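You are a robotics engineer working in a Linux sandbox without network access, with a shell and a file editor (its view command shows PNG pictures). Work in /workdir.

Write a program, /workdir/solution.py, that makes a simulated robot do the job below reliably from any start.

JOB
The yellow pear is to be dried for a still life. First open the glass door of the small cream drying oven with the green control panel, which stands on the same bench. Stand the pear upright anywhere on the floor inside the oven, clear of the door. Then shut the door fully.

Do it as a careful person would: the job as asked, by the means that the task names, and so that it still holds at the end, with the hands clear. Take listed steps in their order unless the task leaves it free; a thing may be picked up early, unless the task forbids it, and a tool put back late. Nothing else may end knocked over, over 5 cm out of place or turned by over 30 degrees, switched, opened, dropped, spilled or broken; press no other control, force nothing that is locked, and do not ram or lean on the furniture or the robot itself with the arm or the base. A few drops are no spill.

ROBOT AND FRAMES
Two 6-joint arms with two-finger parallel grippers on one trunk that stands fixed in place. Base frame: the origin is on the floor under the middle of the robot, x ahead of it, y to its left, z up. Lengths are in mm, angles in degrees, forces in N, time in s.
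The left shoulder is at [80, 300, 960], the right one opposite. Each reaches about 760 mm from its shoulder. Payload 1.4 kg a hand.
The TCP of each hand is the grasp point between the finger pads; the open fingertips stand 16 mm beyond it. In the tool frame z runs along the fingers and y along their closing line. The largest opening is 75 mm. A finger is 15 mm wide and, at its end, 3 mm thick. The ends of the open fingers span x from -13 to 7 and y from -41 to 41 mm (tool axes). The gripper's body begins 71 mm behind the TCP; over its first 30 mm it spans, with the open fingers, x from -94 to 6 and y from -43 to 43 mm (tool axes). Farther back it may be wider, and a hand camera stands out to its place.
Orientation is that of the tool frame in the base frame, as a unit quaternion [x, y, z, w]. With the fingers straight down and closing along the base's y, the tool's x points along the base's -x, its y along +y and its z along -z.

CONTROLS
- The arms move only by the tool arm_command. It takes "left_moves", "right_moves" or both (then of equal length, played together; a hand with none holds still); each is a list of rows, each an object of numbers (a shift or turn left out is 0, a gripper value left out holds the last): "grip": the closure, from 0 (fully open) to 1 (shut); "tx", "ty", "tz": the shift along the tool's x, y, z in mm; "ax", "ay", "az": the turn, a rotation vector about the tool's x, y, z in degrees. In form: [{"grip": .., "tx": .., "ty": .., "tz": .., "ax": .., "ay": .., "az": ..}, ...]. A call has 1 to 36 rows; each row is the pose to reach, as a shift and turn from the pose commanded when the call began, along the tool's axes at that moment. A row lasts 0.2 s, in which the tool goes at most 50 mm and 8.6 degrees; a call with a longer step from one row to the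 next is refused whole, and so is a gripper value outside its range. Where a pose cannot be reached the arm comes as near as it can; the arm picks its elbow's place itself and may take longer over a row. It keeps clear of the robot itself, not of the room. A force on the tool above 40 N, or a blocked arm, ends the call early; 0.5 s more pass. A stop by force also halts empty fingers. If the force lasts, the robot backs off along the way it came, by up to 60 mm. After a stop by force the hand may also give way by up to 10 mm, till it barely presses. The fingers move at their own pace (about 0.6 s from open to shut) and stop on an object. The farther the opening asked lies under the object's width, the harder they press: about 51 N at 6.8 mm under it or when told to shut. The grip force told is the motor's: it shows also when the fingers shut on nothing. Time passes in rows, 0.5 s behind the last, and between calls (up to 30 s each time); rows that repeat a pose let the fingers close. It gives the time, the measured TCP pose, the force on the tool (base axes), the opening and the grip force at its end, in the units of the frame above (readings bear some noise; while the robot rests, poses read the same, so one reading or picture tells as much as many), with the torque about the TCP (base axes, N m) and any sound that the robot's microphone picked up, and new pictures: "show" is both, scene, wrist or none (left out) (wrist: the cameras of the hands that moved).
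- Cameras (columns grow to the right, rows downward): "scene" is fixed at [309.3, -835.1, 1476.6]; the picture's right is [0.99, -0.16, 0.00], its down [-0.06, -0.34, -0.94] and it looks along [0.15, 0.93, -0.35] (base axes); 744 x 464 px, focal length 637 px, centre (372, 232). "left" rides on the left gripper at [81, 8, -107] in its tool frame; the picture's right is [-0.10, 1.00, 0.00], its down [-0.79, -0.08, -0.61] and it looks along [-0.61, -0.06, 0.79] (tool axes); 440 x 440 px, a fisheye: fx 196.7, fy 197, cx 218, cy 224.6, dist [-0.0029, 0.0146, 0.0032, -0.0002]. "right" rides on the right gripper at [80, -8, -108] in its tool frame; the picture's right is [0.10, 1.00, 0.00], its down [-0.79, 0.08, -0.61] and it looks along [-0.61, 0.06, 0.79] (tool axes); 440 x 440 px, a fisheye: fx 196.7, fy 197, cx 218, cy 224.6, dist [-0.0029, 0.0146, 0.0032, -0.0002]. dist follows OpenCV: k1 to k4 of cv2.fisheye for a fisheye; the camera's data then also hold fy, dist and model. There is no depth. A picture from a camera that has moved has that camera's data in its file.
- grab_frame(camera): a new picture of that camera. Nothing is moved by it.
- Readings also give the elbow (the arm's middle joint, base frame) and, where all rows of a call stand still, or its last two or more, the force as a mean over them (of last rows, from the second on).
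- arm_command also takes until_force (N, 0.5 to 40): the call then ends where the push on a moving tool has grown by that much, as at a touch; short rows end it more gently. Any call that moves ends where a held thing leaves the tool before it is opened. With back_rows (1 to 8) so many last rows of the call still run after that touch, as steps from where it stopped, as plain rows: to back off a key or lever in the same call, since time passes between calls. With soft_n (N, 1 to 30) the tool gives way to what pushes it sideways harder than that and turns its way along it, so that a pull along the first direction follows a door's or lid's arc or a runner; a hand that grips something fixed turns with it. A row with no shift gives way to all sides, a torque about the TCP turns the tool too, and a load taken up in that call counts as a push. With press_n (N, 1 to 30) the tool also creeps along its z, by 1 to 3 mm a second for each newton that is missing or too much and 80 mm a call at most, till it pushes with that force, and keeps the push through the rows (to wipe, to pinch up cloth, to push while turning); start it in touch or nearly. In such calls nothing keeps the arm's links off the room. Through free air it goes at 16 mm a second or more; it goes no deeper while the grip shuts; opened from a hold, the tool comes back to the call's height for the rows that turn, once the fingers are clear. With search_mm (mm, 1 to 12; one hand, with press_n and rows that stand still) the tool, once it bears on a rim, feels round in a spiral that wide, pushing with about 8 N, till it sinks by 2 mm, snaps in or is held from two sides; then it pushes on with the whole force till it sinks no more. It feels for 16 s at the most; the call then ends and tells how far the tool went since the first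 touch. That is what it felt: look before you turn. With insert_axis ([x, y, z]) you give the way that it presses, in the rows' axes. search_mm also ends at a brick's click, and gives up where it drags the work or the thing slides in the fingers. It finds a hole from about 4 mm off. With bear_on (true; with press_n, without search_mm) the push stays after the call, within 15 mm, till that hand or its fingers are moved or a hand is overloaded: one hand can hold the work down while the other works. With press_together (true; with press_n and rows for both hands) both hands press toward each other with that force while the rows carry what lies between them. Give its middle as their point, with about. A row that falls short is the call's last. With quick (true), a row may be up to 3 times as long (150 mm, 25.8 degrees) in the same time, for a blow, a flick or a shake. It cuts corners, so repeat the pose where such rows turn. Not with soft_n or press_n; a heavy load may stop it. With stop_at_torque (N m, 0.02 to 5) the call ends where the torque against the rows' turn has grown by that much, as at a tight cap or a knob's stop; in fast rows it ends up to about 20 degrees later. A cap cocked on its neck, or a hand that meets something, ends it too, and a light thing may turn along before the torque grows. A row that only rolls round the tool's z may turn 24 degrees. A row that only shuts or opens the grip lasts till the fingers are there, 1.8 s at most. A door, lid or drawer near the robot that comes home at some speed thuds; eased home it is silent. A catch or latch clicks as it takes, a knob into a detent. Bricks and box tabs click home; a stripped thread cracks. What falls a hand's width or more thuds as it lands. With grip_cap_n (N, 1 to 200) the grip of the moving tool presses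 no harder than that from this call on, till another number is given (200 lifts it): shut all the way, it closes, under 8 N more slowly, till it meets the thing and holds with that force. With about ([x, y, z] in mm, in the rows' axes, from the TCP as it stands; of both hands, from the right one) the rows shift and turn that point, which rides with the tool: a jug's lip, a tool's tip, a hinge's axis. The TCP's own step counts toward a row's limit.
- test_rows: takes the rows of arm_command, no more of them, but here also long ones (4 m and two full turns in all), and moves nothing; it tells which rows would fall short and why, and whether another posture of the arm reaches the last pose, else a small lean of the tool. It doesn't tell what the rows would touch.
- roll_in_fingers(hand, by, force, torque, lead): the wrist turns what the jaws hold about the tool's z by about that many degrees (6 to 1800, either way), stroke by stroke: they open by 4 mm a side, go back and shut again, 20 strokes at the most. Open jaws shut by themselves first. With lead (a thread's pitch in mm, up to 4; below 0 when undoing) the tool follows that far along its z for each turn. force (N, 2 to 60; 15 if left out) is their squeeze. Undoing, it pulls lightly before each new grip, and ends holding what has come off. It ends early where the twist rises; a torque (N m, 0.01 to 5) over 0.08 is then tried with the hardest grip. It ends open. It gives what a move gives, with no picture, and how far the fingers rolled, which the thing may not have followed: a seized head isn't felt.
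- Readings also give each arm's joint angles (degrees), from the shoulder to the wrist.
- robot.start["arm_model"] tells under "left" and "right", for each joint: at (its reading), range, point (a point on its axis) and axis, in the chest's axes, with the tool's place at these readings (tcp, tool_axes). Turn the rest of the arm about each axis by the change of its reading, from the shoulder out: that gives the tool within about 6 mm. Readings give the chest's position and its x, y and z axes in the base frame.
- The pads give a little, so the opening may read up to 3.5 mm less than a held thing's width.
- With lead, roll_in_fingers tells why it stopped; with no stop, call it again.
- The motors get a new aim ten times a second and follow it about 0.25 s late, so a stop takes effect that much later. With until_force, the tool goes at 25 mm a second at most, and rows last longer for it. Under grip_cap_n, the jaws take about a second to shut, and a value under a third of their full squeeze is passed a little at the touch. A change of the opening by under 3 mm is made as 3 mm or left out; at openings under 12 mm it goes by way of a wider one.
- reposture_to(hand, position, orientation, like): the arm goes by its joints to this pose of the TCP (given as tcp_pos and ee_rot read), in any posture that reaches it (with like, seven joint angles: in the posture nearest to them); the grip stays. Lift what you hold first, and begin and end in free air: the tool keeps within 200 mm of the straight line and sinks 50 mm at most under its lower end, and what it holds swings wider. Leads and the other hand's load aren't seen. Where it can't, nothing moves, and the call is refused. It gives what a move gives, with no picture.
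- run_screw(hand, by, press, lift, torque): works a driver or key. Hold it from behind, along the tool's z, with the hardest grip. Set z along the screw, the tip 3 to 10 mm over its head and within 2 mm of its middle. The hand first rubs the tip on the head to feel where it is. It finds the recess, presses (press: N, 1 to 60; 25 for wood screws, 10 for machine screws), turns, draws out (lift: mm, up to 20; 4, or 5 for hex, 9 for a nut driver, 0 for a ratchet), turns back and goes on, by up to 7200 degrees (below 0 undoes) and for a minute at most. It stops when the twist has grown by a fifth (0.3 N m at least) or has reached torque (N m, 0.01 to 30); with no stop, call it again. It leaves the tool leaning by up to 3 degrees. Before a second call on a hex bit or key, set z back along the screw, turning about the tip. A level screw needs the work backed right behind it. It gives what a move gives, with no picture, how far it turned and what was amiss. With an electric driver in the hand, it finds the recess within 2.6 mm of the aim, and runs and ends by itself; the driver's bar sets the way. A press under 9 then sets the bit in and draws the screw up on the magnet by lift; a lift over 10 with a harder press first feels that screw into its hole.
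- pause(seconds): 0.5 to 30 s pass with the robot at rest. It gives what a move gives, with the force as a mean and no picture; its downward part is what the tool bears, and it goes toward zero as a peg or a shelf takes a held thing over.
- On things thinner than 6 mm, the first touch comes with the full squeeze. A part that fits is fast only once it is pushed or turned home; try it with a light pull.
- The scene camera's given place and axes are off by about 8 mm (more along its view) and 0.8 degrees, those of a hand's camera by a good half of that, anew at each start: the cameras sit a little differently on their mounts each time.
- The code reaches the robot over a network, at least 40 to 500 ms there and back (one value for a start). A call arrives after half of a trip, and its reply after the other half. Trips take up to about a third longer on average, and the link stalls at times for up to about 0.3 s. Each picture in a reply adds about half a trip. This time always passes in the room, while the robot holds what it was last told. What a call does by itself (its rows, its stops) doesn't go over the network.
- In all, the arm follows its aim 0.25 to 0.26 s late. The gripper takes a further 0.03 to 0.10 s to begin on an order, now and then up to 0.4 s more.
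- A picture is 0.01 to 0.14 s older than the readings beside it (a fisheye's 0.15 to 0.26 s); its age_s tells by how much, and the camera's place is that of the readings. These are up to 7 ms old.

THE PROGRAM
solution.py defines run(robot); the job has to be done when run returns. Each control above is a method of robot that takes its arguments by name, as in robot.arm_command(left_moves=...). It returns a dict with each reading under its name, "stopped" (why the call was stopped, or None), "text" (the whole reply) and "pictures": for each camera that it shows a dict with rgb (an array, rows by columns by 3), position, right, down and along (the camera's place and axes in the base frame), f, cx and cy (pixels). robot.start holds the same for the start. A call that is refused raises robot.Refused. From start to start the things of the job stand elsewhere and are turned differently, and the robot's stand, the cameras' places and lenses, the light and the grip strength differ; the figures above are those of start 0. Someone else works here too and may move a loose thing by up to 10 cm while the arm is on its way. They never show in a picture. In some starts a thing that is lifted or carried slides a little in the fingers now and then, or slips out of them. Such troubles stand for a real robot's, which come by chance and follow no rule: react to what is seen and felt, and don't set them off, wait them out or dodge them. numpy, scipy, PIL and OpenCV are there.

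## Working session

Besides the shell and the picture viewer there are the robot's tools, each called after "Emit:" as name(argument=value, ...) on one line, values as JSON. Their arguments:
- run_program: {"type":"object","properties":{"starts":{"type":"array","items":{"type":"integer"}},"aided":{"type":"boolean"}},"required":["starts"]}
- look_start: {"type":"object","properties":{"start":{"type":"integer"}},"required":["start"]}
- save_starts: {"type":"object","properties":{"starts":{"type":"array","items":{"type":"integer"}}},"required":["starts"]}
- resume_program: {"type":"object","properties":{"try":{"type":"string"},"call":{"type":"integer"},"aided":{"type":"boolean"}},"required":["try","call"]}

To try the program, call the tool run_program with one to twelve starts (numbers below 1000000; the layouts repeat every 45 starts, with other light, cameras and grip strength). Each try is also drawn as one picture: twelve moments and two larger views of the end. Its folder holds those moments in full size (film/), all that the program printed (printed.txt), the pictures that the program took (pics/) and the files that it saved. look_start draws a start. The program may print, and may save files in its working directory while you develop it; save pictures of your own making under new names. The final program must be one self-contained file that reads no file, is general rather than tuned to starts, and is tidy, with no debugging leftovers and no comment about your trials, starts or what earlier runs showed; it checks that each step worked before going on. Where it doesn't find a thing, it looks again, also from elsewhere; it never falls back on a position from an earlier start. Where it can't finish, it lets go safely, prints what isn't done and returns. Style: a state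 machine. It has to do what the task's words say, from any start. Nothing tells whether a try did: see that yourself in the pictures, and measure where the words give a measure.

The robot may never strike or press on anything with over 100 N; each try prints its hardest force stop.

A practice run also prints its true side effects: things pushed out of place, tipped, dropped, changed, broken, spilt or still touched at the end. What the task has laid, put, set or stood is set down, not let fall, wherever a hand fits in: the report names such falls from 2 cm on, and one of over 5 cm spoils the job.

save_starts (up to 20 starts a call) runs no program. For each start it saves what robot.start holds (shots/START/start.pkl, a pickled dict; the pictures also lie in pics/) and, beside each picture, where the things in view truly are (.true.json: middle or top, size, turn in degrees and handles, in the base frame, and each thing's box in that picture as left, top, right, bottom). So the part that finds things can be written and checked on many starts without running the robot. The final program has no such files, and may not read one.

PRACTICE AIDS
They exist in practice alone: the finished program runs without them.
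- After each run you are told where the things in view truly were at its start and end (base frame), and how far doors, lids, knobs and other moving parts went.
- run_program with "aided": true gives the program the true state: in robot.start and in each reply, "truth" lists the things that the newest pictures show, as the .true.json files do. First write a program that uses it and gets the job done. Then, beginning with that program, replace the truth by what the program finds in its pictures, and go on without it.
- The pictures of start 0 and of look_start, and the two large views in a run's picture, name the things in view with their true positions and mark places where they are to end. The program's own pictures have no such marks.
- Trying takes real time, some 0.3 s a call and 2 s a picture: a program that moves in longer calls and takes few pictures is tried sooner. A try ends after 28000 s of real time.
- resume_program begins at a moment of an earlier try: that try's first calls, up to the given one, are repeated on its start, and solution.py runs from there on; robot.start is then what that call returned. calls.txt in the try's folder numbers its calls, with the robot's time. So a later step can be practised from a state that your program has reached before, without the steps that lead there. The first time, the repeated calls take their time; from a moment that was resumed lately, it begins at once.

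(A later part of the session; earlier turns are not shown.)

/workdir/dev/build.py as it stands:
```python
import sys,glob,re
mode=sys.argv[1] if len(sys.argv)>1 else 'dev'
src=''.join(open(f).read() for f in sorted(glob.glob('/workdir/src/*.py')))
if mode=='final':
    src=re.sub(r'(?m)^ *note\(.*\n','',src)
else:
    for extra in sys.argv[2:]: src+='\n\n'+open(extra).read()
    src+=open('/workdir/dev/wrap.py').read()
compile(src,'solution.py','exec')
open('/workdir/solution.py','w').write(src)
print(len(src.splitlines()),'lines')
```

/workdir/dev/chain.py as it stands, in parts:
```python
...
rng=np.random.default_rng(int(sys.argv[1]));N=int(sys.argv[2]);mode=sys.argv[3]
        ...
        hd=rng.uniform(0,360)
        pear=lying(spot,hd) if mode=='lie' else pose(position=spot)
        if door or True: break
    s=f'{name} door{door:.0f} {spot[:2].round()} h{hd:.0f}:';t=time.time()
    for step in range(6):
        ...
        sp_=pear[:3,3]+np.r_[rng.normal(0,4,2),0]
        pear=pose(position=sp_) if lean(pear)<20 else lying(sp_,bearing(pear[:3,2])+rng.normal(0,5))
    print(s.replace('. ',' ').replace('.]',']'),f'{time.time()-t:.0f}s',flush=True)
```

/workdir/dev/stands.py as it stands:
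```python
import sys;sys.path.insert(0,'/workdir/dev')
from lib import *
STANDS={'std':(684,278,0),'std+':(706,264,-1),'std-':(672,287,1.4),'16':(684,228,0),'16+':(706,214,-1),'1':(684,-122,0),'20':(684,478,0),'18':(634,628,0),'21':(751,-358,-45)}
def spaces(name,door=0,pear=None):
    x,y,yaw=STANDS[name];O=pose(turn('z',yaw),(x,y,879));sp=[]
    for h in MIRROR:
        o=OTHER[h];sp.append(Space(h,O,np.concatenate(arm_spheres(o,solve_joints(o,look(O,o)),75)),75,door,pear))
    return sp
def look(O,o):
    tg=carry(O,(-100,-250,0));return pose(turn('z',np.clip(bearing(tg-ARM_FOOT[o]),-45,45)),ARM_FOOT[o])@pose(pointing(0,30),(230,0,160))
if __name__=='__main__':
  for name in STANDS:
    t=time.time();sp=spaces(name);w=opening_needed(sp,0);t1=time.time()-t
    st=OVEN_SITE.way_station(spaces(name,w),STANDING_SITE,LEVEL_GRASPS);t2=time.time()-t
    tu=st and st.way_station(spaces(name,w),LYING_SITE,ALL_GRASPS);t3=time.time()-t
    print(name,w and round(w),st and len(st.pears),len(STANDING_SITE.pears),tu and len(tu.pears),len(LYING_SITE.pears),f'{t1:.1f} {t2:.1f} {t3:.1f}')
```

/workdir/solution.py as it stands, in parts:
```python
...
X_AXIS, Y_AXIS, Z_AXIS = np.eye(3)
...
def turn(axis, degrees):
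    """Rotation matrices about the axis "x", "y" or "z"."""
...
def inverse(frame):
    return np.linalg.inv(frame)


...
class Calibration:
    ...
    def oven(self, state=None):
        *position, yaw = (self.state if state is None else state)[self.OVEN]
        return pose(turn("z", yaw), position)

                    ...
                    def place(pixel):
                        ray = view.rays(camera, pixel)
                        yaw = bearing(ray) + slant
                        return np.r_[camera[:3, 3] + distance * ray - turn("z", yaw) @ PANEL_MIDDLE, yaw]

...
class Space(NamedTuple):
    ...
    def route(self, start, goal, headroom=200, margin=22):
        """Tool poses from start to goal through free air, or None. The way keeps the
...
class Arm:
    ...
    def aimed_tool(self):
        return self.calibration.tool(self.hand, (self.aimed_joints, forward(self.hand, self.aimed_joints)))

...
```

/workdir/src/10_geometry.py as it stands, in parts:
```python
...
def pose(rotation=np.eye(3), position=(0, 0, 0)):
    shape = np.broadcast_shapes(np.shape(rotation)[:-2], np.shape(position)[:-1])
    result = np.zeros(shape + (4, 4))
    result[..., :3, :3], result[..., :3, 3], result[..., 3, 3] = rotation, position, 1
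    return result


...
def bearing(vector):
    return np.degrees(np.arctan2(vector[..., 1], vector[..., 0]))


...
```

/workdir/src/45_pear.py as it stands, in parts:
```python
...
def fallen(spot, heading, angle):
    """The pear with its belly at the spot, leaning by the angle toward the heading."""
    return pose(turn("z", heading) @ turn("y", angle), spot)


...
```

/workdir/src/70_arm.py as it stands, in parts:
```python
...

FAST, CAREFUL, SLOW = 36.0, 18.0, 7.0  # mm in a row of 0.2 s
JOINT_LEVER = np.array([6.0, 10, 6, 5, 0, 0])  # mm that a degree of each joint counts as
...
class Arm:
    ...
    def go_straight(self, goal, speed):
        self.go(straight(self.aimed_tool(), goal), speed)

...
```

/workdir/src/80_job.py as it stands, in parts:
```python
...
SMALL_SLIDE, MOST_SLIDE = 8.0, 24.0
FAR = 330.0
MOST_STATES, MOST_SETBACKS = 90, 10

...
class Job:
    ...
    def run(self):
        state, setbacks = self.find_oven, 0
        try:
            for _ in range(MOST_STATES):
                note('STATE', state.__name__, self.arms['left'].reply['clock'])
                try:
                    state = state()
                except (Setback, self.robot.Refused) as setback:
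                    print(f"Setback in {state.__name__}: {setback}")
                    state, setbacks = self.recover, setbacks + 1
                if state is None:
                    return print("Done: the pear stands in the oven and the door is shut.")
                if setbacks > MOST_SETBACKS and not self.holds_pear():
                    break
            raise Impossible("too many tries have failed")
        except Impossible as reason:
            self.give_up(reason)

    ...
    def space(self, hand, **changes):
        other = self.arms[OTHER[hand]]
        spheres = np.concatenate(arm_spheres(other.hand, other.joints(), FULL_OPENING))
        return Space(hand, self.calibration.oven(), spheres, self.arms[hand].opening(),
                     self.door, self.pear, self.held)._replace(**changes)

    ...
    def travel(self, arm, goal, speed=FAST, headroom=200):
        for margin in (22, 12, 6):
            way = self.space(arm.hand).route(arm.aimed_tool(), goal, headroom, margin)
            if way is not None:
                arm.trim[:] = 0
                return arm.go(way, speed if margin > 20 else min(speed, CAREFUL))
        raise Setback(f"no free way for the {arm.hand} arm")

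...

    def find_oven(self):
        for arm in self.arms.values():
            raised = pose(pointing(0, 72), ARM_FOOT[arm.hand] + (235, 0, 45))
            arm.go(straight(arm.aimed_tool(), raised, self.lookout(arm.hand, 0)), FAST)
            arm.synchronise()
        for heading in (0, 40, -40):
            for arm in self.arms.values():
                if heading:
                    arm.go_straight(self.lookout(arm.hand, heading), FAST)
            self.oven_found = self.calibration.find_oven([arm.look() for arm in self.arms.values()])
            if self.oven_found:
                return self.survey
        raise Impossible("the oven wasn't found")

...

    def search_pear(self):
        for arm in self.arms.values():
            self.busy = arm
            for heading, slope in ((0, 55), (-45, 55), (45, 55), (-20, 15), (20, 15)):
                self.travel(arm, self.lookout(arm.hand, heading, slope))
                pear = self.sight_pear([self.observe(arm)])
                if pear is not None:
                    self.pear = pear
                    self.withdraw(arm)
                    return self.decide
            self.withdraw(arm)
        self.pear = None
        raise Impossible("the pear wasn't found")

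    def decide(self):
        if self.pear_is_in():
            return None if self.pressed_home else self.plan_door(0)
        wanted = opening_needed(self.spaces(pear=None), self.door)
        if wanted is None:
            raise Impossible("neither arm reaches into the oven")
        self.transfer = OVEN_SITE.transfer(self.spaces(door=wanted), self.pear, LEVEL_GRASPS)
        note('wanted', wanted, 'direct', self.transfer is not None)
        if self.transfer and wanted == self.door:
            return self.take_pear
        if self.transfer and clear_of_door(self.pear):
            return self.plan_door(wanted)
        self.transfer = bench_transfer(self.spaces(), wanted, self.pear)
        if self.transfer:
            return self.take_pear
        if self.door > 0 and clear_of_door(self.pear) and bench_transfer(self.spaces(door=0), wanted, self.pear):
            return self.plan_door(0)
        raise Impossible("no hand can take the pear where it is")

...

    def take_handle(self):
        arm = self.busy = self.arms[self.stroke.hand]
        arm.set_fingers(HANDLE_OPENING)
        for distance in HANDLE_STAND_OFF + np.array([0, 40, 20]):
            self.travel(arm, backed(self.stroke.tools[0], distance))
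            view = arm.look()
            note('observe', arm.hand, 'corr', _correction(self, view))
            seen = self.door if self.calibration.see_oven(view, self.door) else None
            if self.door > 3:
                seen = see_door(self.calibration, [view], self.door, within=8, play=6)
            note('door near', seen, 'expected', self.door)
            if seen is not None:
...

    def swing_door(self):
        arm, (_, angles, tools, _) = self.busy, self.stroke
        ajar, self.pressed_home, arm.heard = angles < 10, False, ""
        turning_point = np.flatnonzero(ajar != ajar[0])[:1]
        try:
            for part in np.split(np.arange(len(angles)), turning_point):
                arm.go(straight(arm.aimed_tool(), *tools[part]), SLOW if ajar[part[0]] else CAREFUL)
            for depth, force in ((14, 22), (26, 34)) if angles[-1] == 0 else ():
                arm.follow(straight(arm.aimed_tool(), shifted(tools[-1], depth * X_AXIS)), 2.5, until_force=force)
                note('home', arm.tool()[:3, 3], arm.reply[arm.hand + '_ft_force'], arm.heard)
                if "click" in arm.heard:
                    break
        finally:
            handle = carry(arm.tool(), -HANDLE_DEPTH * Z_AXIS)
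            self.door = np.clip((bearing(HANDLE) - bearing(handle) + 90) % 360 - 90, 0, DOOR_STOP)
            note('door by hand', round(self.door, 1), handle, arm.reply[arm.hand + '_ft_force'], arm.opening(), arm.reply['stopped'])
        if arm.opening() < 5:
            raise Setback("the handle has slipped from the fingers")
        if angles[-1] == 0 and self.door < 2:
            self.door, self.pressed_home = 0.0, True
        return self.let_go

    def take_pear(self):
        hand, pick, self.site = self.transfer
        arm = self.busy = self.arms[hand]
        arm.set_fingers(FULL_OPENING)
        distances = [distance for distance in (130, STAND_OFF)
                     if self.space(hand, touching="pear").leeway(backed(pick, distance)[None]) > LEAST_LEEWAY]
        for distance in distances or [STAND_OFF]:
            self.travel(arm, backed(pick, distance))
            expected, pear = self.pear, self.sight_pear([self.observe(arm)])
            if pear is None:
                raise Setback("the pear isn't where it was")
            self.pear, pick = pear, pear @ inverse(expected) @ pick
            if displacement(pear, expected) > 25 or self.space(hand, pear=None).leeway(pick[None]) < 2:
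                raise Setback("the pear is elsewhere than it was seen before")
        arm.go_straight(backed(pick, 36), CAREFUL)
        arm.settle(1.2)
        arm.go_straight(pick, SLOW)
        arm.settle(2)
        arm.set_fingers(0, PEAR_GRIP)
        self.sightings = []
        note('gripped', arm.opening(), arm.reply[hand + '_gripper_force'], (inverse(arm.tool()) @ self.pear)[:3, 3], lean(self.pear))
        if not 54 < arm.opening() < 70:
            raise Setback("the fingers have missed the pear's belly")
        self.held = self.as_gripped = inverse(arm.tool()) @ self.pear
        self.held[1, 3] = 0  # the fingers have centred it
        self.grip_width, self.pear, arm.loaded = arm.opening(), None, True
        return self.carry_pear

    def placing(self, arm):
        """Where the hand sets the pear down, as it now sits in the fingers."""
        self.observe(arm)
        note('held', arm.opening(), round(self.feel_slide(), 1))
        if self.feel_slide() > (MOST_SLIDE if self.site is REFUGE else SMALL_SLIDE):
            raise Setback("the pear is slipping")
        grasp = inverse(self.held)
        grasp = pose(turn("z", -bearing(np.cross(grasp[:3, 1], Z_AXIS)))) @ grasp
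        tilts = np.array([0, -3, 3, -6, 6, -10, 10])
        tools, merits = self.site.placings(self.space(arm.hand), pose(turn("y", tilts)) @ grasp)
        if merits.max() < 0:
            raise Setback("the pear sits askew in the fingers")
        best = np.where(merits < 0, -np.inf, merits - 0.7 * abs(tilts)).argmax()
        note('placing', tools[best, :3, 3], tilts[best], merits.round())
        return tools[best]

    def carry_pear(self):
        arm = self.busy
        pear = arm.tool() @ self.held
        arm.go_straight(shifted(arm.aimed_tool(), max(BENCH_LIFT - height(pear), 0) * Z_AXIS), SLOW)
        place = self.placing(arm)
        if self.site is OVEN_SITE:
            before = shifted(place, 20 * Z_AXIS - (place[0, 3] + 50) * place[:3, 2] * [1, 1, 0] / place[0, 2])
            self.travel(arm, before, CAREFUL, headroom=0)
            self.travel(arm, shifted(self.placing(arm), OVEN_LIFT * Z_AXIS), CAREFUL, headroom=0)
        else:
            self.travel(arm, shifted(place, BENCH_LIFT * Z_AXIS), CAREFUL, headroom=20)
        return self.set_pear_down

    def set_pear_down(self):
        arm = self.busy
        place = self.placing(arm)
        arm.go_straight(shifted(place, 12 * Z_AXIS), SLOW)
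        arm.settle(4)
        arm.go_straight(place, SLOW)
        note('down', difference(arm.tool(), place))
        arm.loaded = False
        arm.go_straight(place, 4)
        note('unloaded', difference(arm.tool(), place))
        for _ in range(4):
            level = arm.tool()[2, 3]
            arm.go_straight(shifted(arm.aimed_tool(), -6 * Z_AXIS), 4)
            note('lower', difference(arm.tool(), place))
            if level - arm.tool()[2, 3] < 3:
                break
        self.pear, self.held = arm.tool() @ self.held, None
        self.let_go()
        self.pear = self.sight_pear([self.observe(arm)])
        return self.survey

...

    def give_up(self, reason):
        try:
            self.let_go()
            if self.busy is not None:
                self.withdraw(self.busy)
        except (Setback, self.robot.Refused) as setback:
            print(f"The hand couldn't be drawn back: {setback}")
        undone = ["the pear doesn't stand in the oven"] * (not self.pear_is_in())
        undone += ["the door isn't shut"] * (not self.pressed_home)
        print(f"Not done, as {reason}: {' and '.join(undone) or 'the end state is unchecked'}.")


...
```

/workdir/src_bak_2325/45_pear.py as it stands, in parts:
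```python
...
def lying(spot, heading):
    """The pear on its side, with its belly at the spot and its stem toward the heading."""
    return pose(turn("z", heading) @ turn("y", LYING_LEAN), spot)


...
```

```bash
cd /workdir; python - <<'E'
s=open('dev/chain.py').read()
s=s.replace("pear=lying(spot,hd) if mode=='lie' else pose(position=spot)","""L=rng.choice([57,78,113])
        if mode=='path': door=w;u=rng.uniform(.3,1);spot=np.r_[np.array([-220,-325])*(1-u)+u*np.array([-40,-145])+rng.normal(0,15,2),32];spot[0]=min(spot[0],-25)
        pear=fallen(spot,hd,L) if mode!='stand' else pose(position=spot)""")
s=s.replace("h{hd:.0f}:","h{hd:.0f} l{L}:").replace("lying(sp_,bearing(pear[:3,2])+rng.normal(0,5))","fallen(sp_,bearing(pear[:3,2])+rng.normal(0,5),113)")
open('dev/chain.py','w').write(s)
E
(python dev/chain.py 1 14 path std > /tmp/c1.txt &  python dev/chain.py 2 14 path std std 16 20 > /tmp/c2.txt; wait); cat /tmp/c1.txt /tmp/c2.txt | cut -c1-150
```

```text
std door104 [-121 -209] h342 l57: | l p8 stand [-245 -295] 22/29 22/28 | l p20 oven 22/26 22/25 22/12 3s
std door104 [-119 -232] h284 l57: | l p8 stand [-245 -295] 22/30 22/35 | l p20 oven 22/26 22/25 22/12 3s
std door104 [ -73 -152] h175 l57: | l p113 stand [-217 -325] 22/31 22/48 | l p20 oven 22/29 22/26 22/12 3s
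std door104 [ -37 -163] h224 l113: | l p15 stand [-231 -325] 22/62 22/64 | l p20 oven 22/28 22/26 22/12 2s
std door104 [-147 -240] h307 l57: | l p7 stand [-245 -295] 22/29 22/31 | l p20 oven 22/26 22/25 22/12 2s
std door104 [-131 -254] h283 l78: | r p120 stand [-217 -325] 22/37 NOWAY | l p20 oven 22/29 22/25 22/12 5s
std door104 [ -99 -206] h99 l113: | l p150 lay [-203 -355] 22/31 22/24 | r p15 stand [-217 -325] 22/66 22/73 | l p20 oven 22/29 22/25 22/12 6s
std door104 [ -88 -183] h152 l57: | l p113 stand [-217 -325] 22/31 22/56 | l p20 oven 22/29 22/26 22/12 2s
std door104 [ -48 -156] h277 l113: STUCK 4s
std door104 [-140 -250] h249 l57: | r p105 stand [-217 -325] 22/32 22/76 | l p20 oven 22/28 22/24 22/12 3s
std door104 [ -99 -219] h261 l78: | r p113 stand [-217 -325] 22/36 22/85 | l p20 oven 22/29 22/25 22/12 2s
std door104 [-144 -236] h88 l78: | l p20 oven 22/57 22/54 22/12 0s
std door104 [ -98 -177] h135 l57: | l p112 stand [-217 -325] 22/30 22/63 | l p20 oven 22/29 22/25 22/12 3s
std door104 [-132 -258] h40 l78: | r p-30 lay [-203 -355] 22/31 22/48 | r p15 stand [-217 -325] 22/63 22/69 | l p20 oven 22/29 22/26 22/12 6s
std door104 [ -79 -168] h33 l78: STUCK 4s
std door104 [-123 -210] h54 l78: | r p-30 lay [-203 -355] 22/34 22/42 | r p15 stand [-217 -325] 22/61 22/68 | l p20 oven 22/29 22/26 22/12 7s
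16 door108 [ -25 -179] h279 l113: STUCK 4s
20 door81 [ -70 -182] h318 l57: | l p8 stand [-231 -325] 22/30 22/30 | l p20 oven 22/22 22/24 22/13 3s
std door104 [ -78 -175] h321 l78: STUCK 4s
std door104 [-146 -287] h36 l78: | r p-15 lay [-203 -385] 22/30 22/61 | r p15 stand [-217 -325] 22/67 22/67 | l p20 oven 22/28 22/24 22/12 6s
16 door108 [-117 -196] h62 l78: | r p-38 lay [-203 -385] 22/33 22/33 | r p15 stand [-217 -325] 22/56 22/61 | l p20 oven 22/30 22/26 22/12 6s
20 door81 [ -89 -212] h207 l57: | l p105 stand [-217 -325] 22/29 22/79 | l p20 oven 22/22 22/23 22/13 3s
std door104 [-176 -271] h334 l57: | l p8 stand [-245 -295] 22/28 22/28 | l p20 oven 22/25 22/25 22/12 2s
std door104 [-129 -225] h18 l113: | l p-68 lay [-203 -385] 22/29 22/51 | r p15 stand [-217 -325] 22/68 22/68 | l p20 oven 22/29 22/26 22/12 6s
16 door108 [-135 -252] h346 l57: | r p8 stand [-231 -355] 22/30 22/29 | l p20 oven 22/33 22/29 22/12 2s
20 door81 [ -68 -186] h312 l57: | l p8 stand [-231 -325] 22/30 22/34 | l p20 oven 22/22 22/23 22/13 3s
std door104 [ -72 -175] h161 l78: | l p120 stand [-217 -325] 22/31 22/57 | l p20 oven 22/29 22/26 22/12 2s
std door104 [ -76 -213] h318 l113: | l p-68 lay [-203 -385] 22/32 22/23 | r p15 stand [-217 -325] 22/64 22/65 | l p20 oven 22/29 22/24 22/12 6s
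```

```bash
cd /workdir; python - <<'E'
f='src/80_job.py';s=open(f).read()
def rep(a,b):
    global s
    assert s.count(a)==1,(a,s.count(a))
    s=s.replace(a,b)
rep('''        for margin in (22, 12, 6):
            way = self.space(arm.hand).route(arm.aimed_tool(), goal, headroom, margin)
''','''        """Goes to the goal through free air, by a tighter or higher way where there is no easy one."""
        for margin, extra in ((22, 0), (12, 0), (6, 0), (12, 60), (6, 120)):
            way = self.space(arm.hand).route(arm.aimed_tool(), goal, headroom + extra, margin)
''')
rep('''                if state is None:
                    return print("Done: the pear stands in the oven and the door is shut.")
''','''                if state is None:
                    print("Done: the pear stands in the oven and the door is shut.")
                    return
''')
rep('FAR = 330.0\n','FAR = 330.0  # views from farther off are too rough to grasp by\n')
rep('''    def find_oven(self):
''','''    def find_oven(self):
        """Raises both hands and turns their cameras till one of them sees the oven."""
''')
rep('''    def search_pear(self):
''','''    def search_pear(self):
        """Looks round for the pear with each hand in turn."""
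''')
rep('''    def decide(self):
''','''    def decide(self):
        """Chooses the next step from how the door and the pear stand."""
''')
rep('''    def take_handle(self):
''','''    def take_handle(self):
        """Looks at the door from near by and grips its handle. The other hand's
        camera makes sure that the pear hasn't been moved into the door's way."""
''')
rep('''    def swing_door(self):
''','''    def swing_door(self):
        """Leads the door along its arc, slowly near the catch; a door that is to be shut is pressed home."""
''')
rep('''    def take_pear(self):
''','''    def take_pear(self):
        """Comes up to the pear, looking again on the way, and grips it by the belly."""
''')
rep('''        """Where the hand sets the pear down, as it now sits in the fingers."""
''','''        """Checks the grip and gives the tool's pose for setting the pear down, as it now sits in the fingers."""
''')
rep('''    def carry_pear(self):
''','''    def carry_pear(self):
        """Lifts the pear a little and brings it to just above its place."""
''')
rep('''    def set_pear_down(self):
''','''    def set_pear_down(self):
        """Lowers the pear till the hand sinks no more, lets go and sees how it rests."""
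''')
rep('''    def give_up(self, reason):
''','''    def give_up(self, reason):
        """Lets go safely and tells what isn't done."""
''')
rep('''        grasp = inverse(self.held)
        grasp = pose(turn("z", -bearing(np.cross(grasp[:3, 1], Z_AXIS)))) @ grasp
        tilts = np.array([0, -3, 3, -6, 6, -10, 10])
''','''        grasp = inverse(self.held)
        grasp = pose(turn("z", -bearing(np.cross(grasp[:3, 1], Z_AXIS)))) @ grasp
        tilts = np.array([0, -3, 3, -6, 6])
''')
open(f,'w').write(s)
E
python dev/build.py final; awk 'length>120{print FILENAME": "FNR": "length}' solution.py; sed -n '/    def search_pear/,$p' solution.py
```

```text
1609 lines
    def search_pear(self):
        """Looks round for the pear with each hand in turn."""
        for arm in self.arms.values():
            self.busy = arm
            for heading, slope in ((0, 55), (-45, 55), (45, 55), (-20, 15), (20, 15)):
                self.travel(arm, self.lookout(arm.hand, heading, slope))
                pear = self.sight_pear([self.observe(arm)])
                if pear is not None:
                    self.pear = pear
                    self.withdraw(arm)
                    return self.decide
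            self.withdraw(arm)
        self.pear = None
        raise Impossible("the pear wasn't found")

    def decide(self):
        """Chooses the next step from how the door and the pear stand."""
        if self.pear_is_in():
            return None if self.pressed_home else self.plan_door(0)
        wanted = opening_needed(self.spaces(pear=None), self.door)
        if wanted is None:
            raise Impossible("neither arm reaches into the oven")
        self.transfer = OVEN_SITE.transfer(self.spaces(door=wanted), self.pear, LEVEL_GRASPS)
        if self.transfer and wanted == self.door:
            return self.take_pear
        if self.transfer and clear_of_door(self.pear):
            return self.plan_door(wanted)
        self.transfer = bench_transfer(self.spaces(), wanted, self.pear)
        if self.transfer:
            return self.take_pear
        if self.door > 0 and clear_of_door(self.pear) and bench_transfer(self.spaces(door=0), wanted, self.pear):
            return self.plan_door(0)
        raise Impossible("no hand can take the pear where it is")

    def plan_door(self, goal):
        self.stroke = best_stroke(self.spaces(), self.door, goal)
        if self.stroke is None:
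            raise Impossible("no hand can move the door from where it is")
        return self.take_handle

    def take_handle(self):
        """Looks at the door from near by and grips its handle. The other hand's
        camera makes sure that the pear hasn't been moved into the door's way."""
        arm = self.busy = self.arms[self.stroke.hand]
        arm.set_fingers(HANDLE_OPENING)
        for distance in HANDLE_STAND_OFF + np.array([0, 40, 20]):
            self.travel(arm, backed(self.stroke.tools[0], distance))
            view = arm.look()
            seen = self.door if self.calibration.see_oven(view, self.door) else None
            if self.door > 3:
                seen = see_door(self.calibration, [view], self.door, within=8, play=6)
            if seen is not None:
                break
        else:
            self.calibration.doubt()
            raise Setback("the door doesn't show where it was")
        tools = door_pose(np.linspace(seen - self.door, 0, len(self.stroke.tools))) @ self.stroke.tools
        self.stroke, self.door = self.stroke._replace(tools=tools), seen
        arm.go_straight(tools[0], CAREFUL)
        arm.settle(3)
        arm.set_fingers(0)
        if not 5 < arm.opening() < 14:
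            raise Setback("the fingers have missed the handle")
        if not self.pear_is_in():
            watching = self.arms[OTHER[arm.hand]]
            then, now = (see_pear(self.calibration, view)
                         for view in (self.views[watching.hand], self.observe(watching)))
            if then and now and norm(then.pear[:3, 3] - now.pear[:3, 3]) > 30 and not clear_of_door(now.pear):
                raise Setback("the pear has been moved into the door's way")
        return self.swing_door

    def swing_door(self):
        """Leads the door along its arc, slowly near the catch; a door that is to be shut is pressed home."""
        arm, (_, angles, tools, _) = self.busy, self.stroke
        ajar, self.pressed_home, arm.heard = angles < 10, False, ""
        turning_point = np.flatnonzero(ajar != ajar[0])[:1]
        try:
            for part in np.split(np.arange(len(angles)), turning_point):
                arm.go(straight(arm.aimed_tool(), *tools[part]), SLOW if ajar[part[0]] else CAREFUL)
            for depth, force in ((14, 22), (26, 34)) if angles[-1] == 0 else ():
                arm.follow(straight(arm.aimed_tool(), shifted(tools[-1], depth * X_AXIS)), 2.5, until_force=force)
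                if "click" in arm.heard:
                    break
        finally:
            handle = carry(arm.tool(), -HANDLE_DEPTH * Z_AXIS)
            self.door = np.clip((bearing(HANDLE) - bearing(handle) + 90) % 360 - 90, 0, DOOR_STOP)
        if arm.opening() < 5:
            raise Setback("the handle has slipped from the fingers")
        if angles[-1] == 0 and self.door < 2:
            self.door, self.pressed_home = 0.0, True
        return self.let_go

    def take_pear(self):
        """Comes up to the pear, looking again on the way, and grips it by the belly."""
        hand, pick, self.site = self.transfer
        arm = self.busy = self.arms[hand]
        arm.set_fingers(FULL_OPENING)
        distances = [distance for distance in (130, STAND_OFF)
                     if self.space(hand, touching="pear").leeway(backed(pick, distance)[None]) > LEAST_LEEWAY]
        for distance in distances or [STAND_OFF]:
            self.travel(arm, backed(pick, distance))
            expected, pear = self.pear, self.sight_pear([self.observe(arm)])
            if pear is None:
                raise Setback("the pear isn't where it was")
            self.pear, pick = pear, pear @ inverse(expected) @ pick
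            if displacement(pear, expected) > 25 or self.space(hand, pear=None).leeway(pick[None]) < 2:
                raise Setback("the pear is elsewhere than it was seen before")
        arm.go_straight(backed(pick, 36), CAREFUL)
        arm.settle(1.2)
        arm.go_straight(pick, SLOW)
        arm.settle(2)
        arm.set_fingers(0, PEAR_GRIP)
        self.sightings = []
        if not 54 < arm.opening() < 70:
            raise Setback("the fingers have missed the pear's belly")
        self.held = self.as_gripped = inverse(arm.tool()) @ self.pear
        self.held[1, 3] = 0  # the fingers have centred it
        self.grip_width, self.pear, arm.loaded = arm.opening(), None, True
        return self.carry_pear

    def placing(self, arm):
        """Checks the grip and gives the tool's pose for setting the pear down, as it now sits in the fingers."""
        self.observe(arm)
        if self.feel_slide() > (MOST_SLIDE if self.site is REFUGE else SMALL_SLIDE):
            raise Setback("the pear is slipping")
        grasp = inverse(self.held)
        grasp = pose(turn("z", -bearing(np.cross(grasp[:3, 1], Z_AXIS)))) @ grasp
        tilts = np.array([0, -3, 3, -6, 6])
        tools, merits = self.site.placings(self.space(arm.hand), pose(turn("y", tilts)) @ grasp)
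        if merits.max() < 0:
            raise Setback("the pear sits askew in the fingers")
        best = np.where(merits < 0, -np.inf, merits - 0.7 * abs(tilts)).argmax()
        return tools[best]

    def carry_pear(self):
        """Lifts the pear a little and brings it to just above its place."""
        arm = self.busy
        pear = arm.tool() @ self.held
        arm.go_straight(shifted(arm.aimed_tool(), max(BENCH_LIFT - height(pear), 0) * Z_AXIS), SLOW)
        place = self.placing(arm)
        if self.site is OVEN_SITE:
            before = shifted(place, 20 * Z_AXIS - (place[0, 3] + 50) * place[:3, 2] * [1, 1, 0] / place[0, 2])
            self.travel(arm, before, CAREFUL, headroom=0)
            self.travel(arm, shifted(self.placing(arm), OVEN_LIFT * Z_AXIS), CAREFUL, headroom=0)
        else:
            self.travel(arm, shifted(place, BENCH_LIFT * Z_AXIS), CAREFUL, headroom=20)
        return self.set_pear_down

    def set_pear_down(self):
        """Lowers the pear till the hand sinks no more, lets go and sees how it rests."""
        arm = self.busy
        place = self.placing(arm)
        arm.go_straight(shifted(place, 12 * Z_AXIS), SLOW)
        arm.settle(4)
        arm.go_straight(place, SLOW)
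        arm.loaded = False
        arm.go_straight(place, 4)
        for _ in range(4):
            level = arm.tool()[2, 3]
            arm.go_straight(shifted(arm.aimed_tool(), -6 * Z_AXIS), 4)
            if level - arm.tool()[2, 3] < 3:
                break
        self.pear, self.held = arm.tool() @ self.held, None
        self.let_go()
        self.pear = self.sight_pear([self.observe(arm)])
        return self.survey

    def recover(self):
        """After a setback, a pear that is still firm in the fingers is first set down on the bench."""
        if not self.oven_found:
            return self.find_oven
        if self.holds_pear() and self.feel_slide() < MOST_SLIDE and self.site is not REFUGE:
            self.site = REFUGE
            return self.carry_pear
        return self.let_go

    def let_go(self):
        """Frees the hand that has been at work and draws it back a little.
        A pear that still hangs in the fingers is lowered first."""
        arm = self.busy
        if arm is None:
            return self.survey
        arm.loaded = False
        if self.holds_pear():
            self.feel_slide()
            drop = max(height(arm.tool() @ self.held), 0) + 2
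            arm.follow(straight(arm.tool(), shifted(arm.tool(), -drop * Z_AXIS)), SLOW, until_force=15)
        self.held = None
        if arm.shut:
            at_handle = norm(arm.tool()[:3, 3] - carry(door_pose(self.door), HANDLE)) < 50
            arm.follow(arm.tool()[None], SLOW)
            arm.set_fingers(HANDLE_OPENING if at_handle else FULL_OPENING)
        back = backed(arm.aimed_tool(), STAND_OFF)
        if self.space(arm.hand).leeway(back[None]) > 0:
            arm.go_straight(back, SLOW * 1.5)
        return self.survey

    def give_up(self, reason):
        """Lets go safely and tells what isn't done."""
        try:
            self.let_go()
            if self.busy is not None:
                self.withdraw(self.busy)
        except (Setback, self.robot.Refused) as setback:
            print(f"The hand couldn't be drawn back: {setback}")
        undone = ["the pear doesn't stand in the oven"] * (not self.pear_is_in())
        undone += ["the door isn't shut"] * (not self.pressed_home)
        print(f"Not done, as {reason}: {' and '.join(undone) or 'the end state is unchecked'}.")


def run(robot):
    Job(robot).run()
```

```bash
cd /workdir; python - <<'E'
def sub(f,a,b,n=1):
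    s=open(f).read();assert s.count(a)==n,(f,a,s.count(a));open(f,'w').write(s.replace(a,b))
sub('src/70_arm.py','FAST, CAREFUL, SLOW = 36.0, 18.0, 7.0  #','FAST, CAREFUL, SLOW, CREEPING, PRESSING = 36.0, 18.0, 7.0, 4.0, 2.5  #')
sub('src/80_job.py','arm.go_straight(place, 4)','arm.go_straight(place, CREEPING)')
sub('src/80_job.py','-6 * Z_AXIS), 4)','-6 * Z_AXIS), CREEPING)')
sub('src/80_job.py','depth * X_AXIS)), 2.5, until_force','depth * X_AXIS)), PRESSING, until_force')
E
python dev/build.py final; awk 'length>120{print FILENAME": "FNR": "length}' solution.py; cp solution.py dev/final_a.py; rm -rf src_bak_2325; cp -r src src_bak_final_a
```

```text
1609 lines
```

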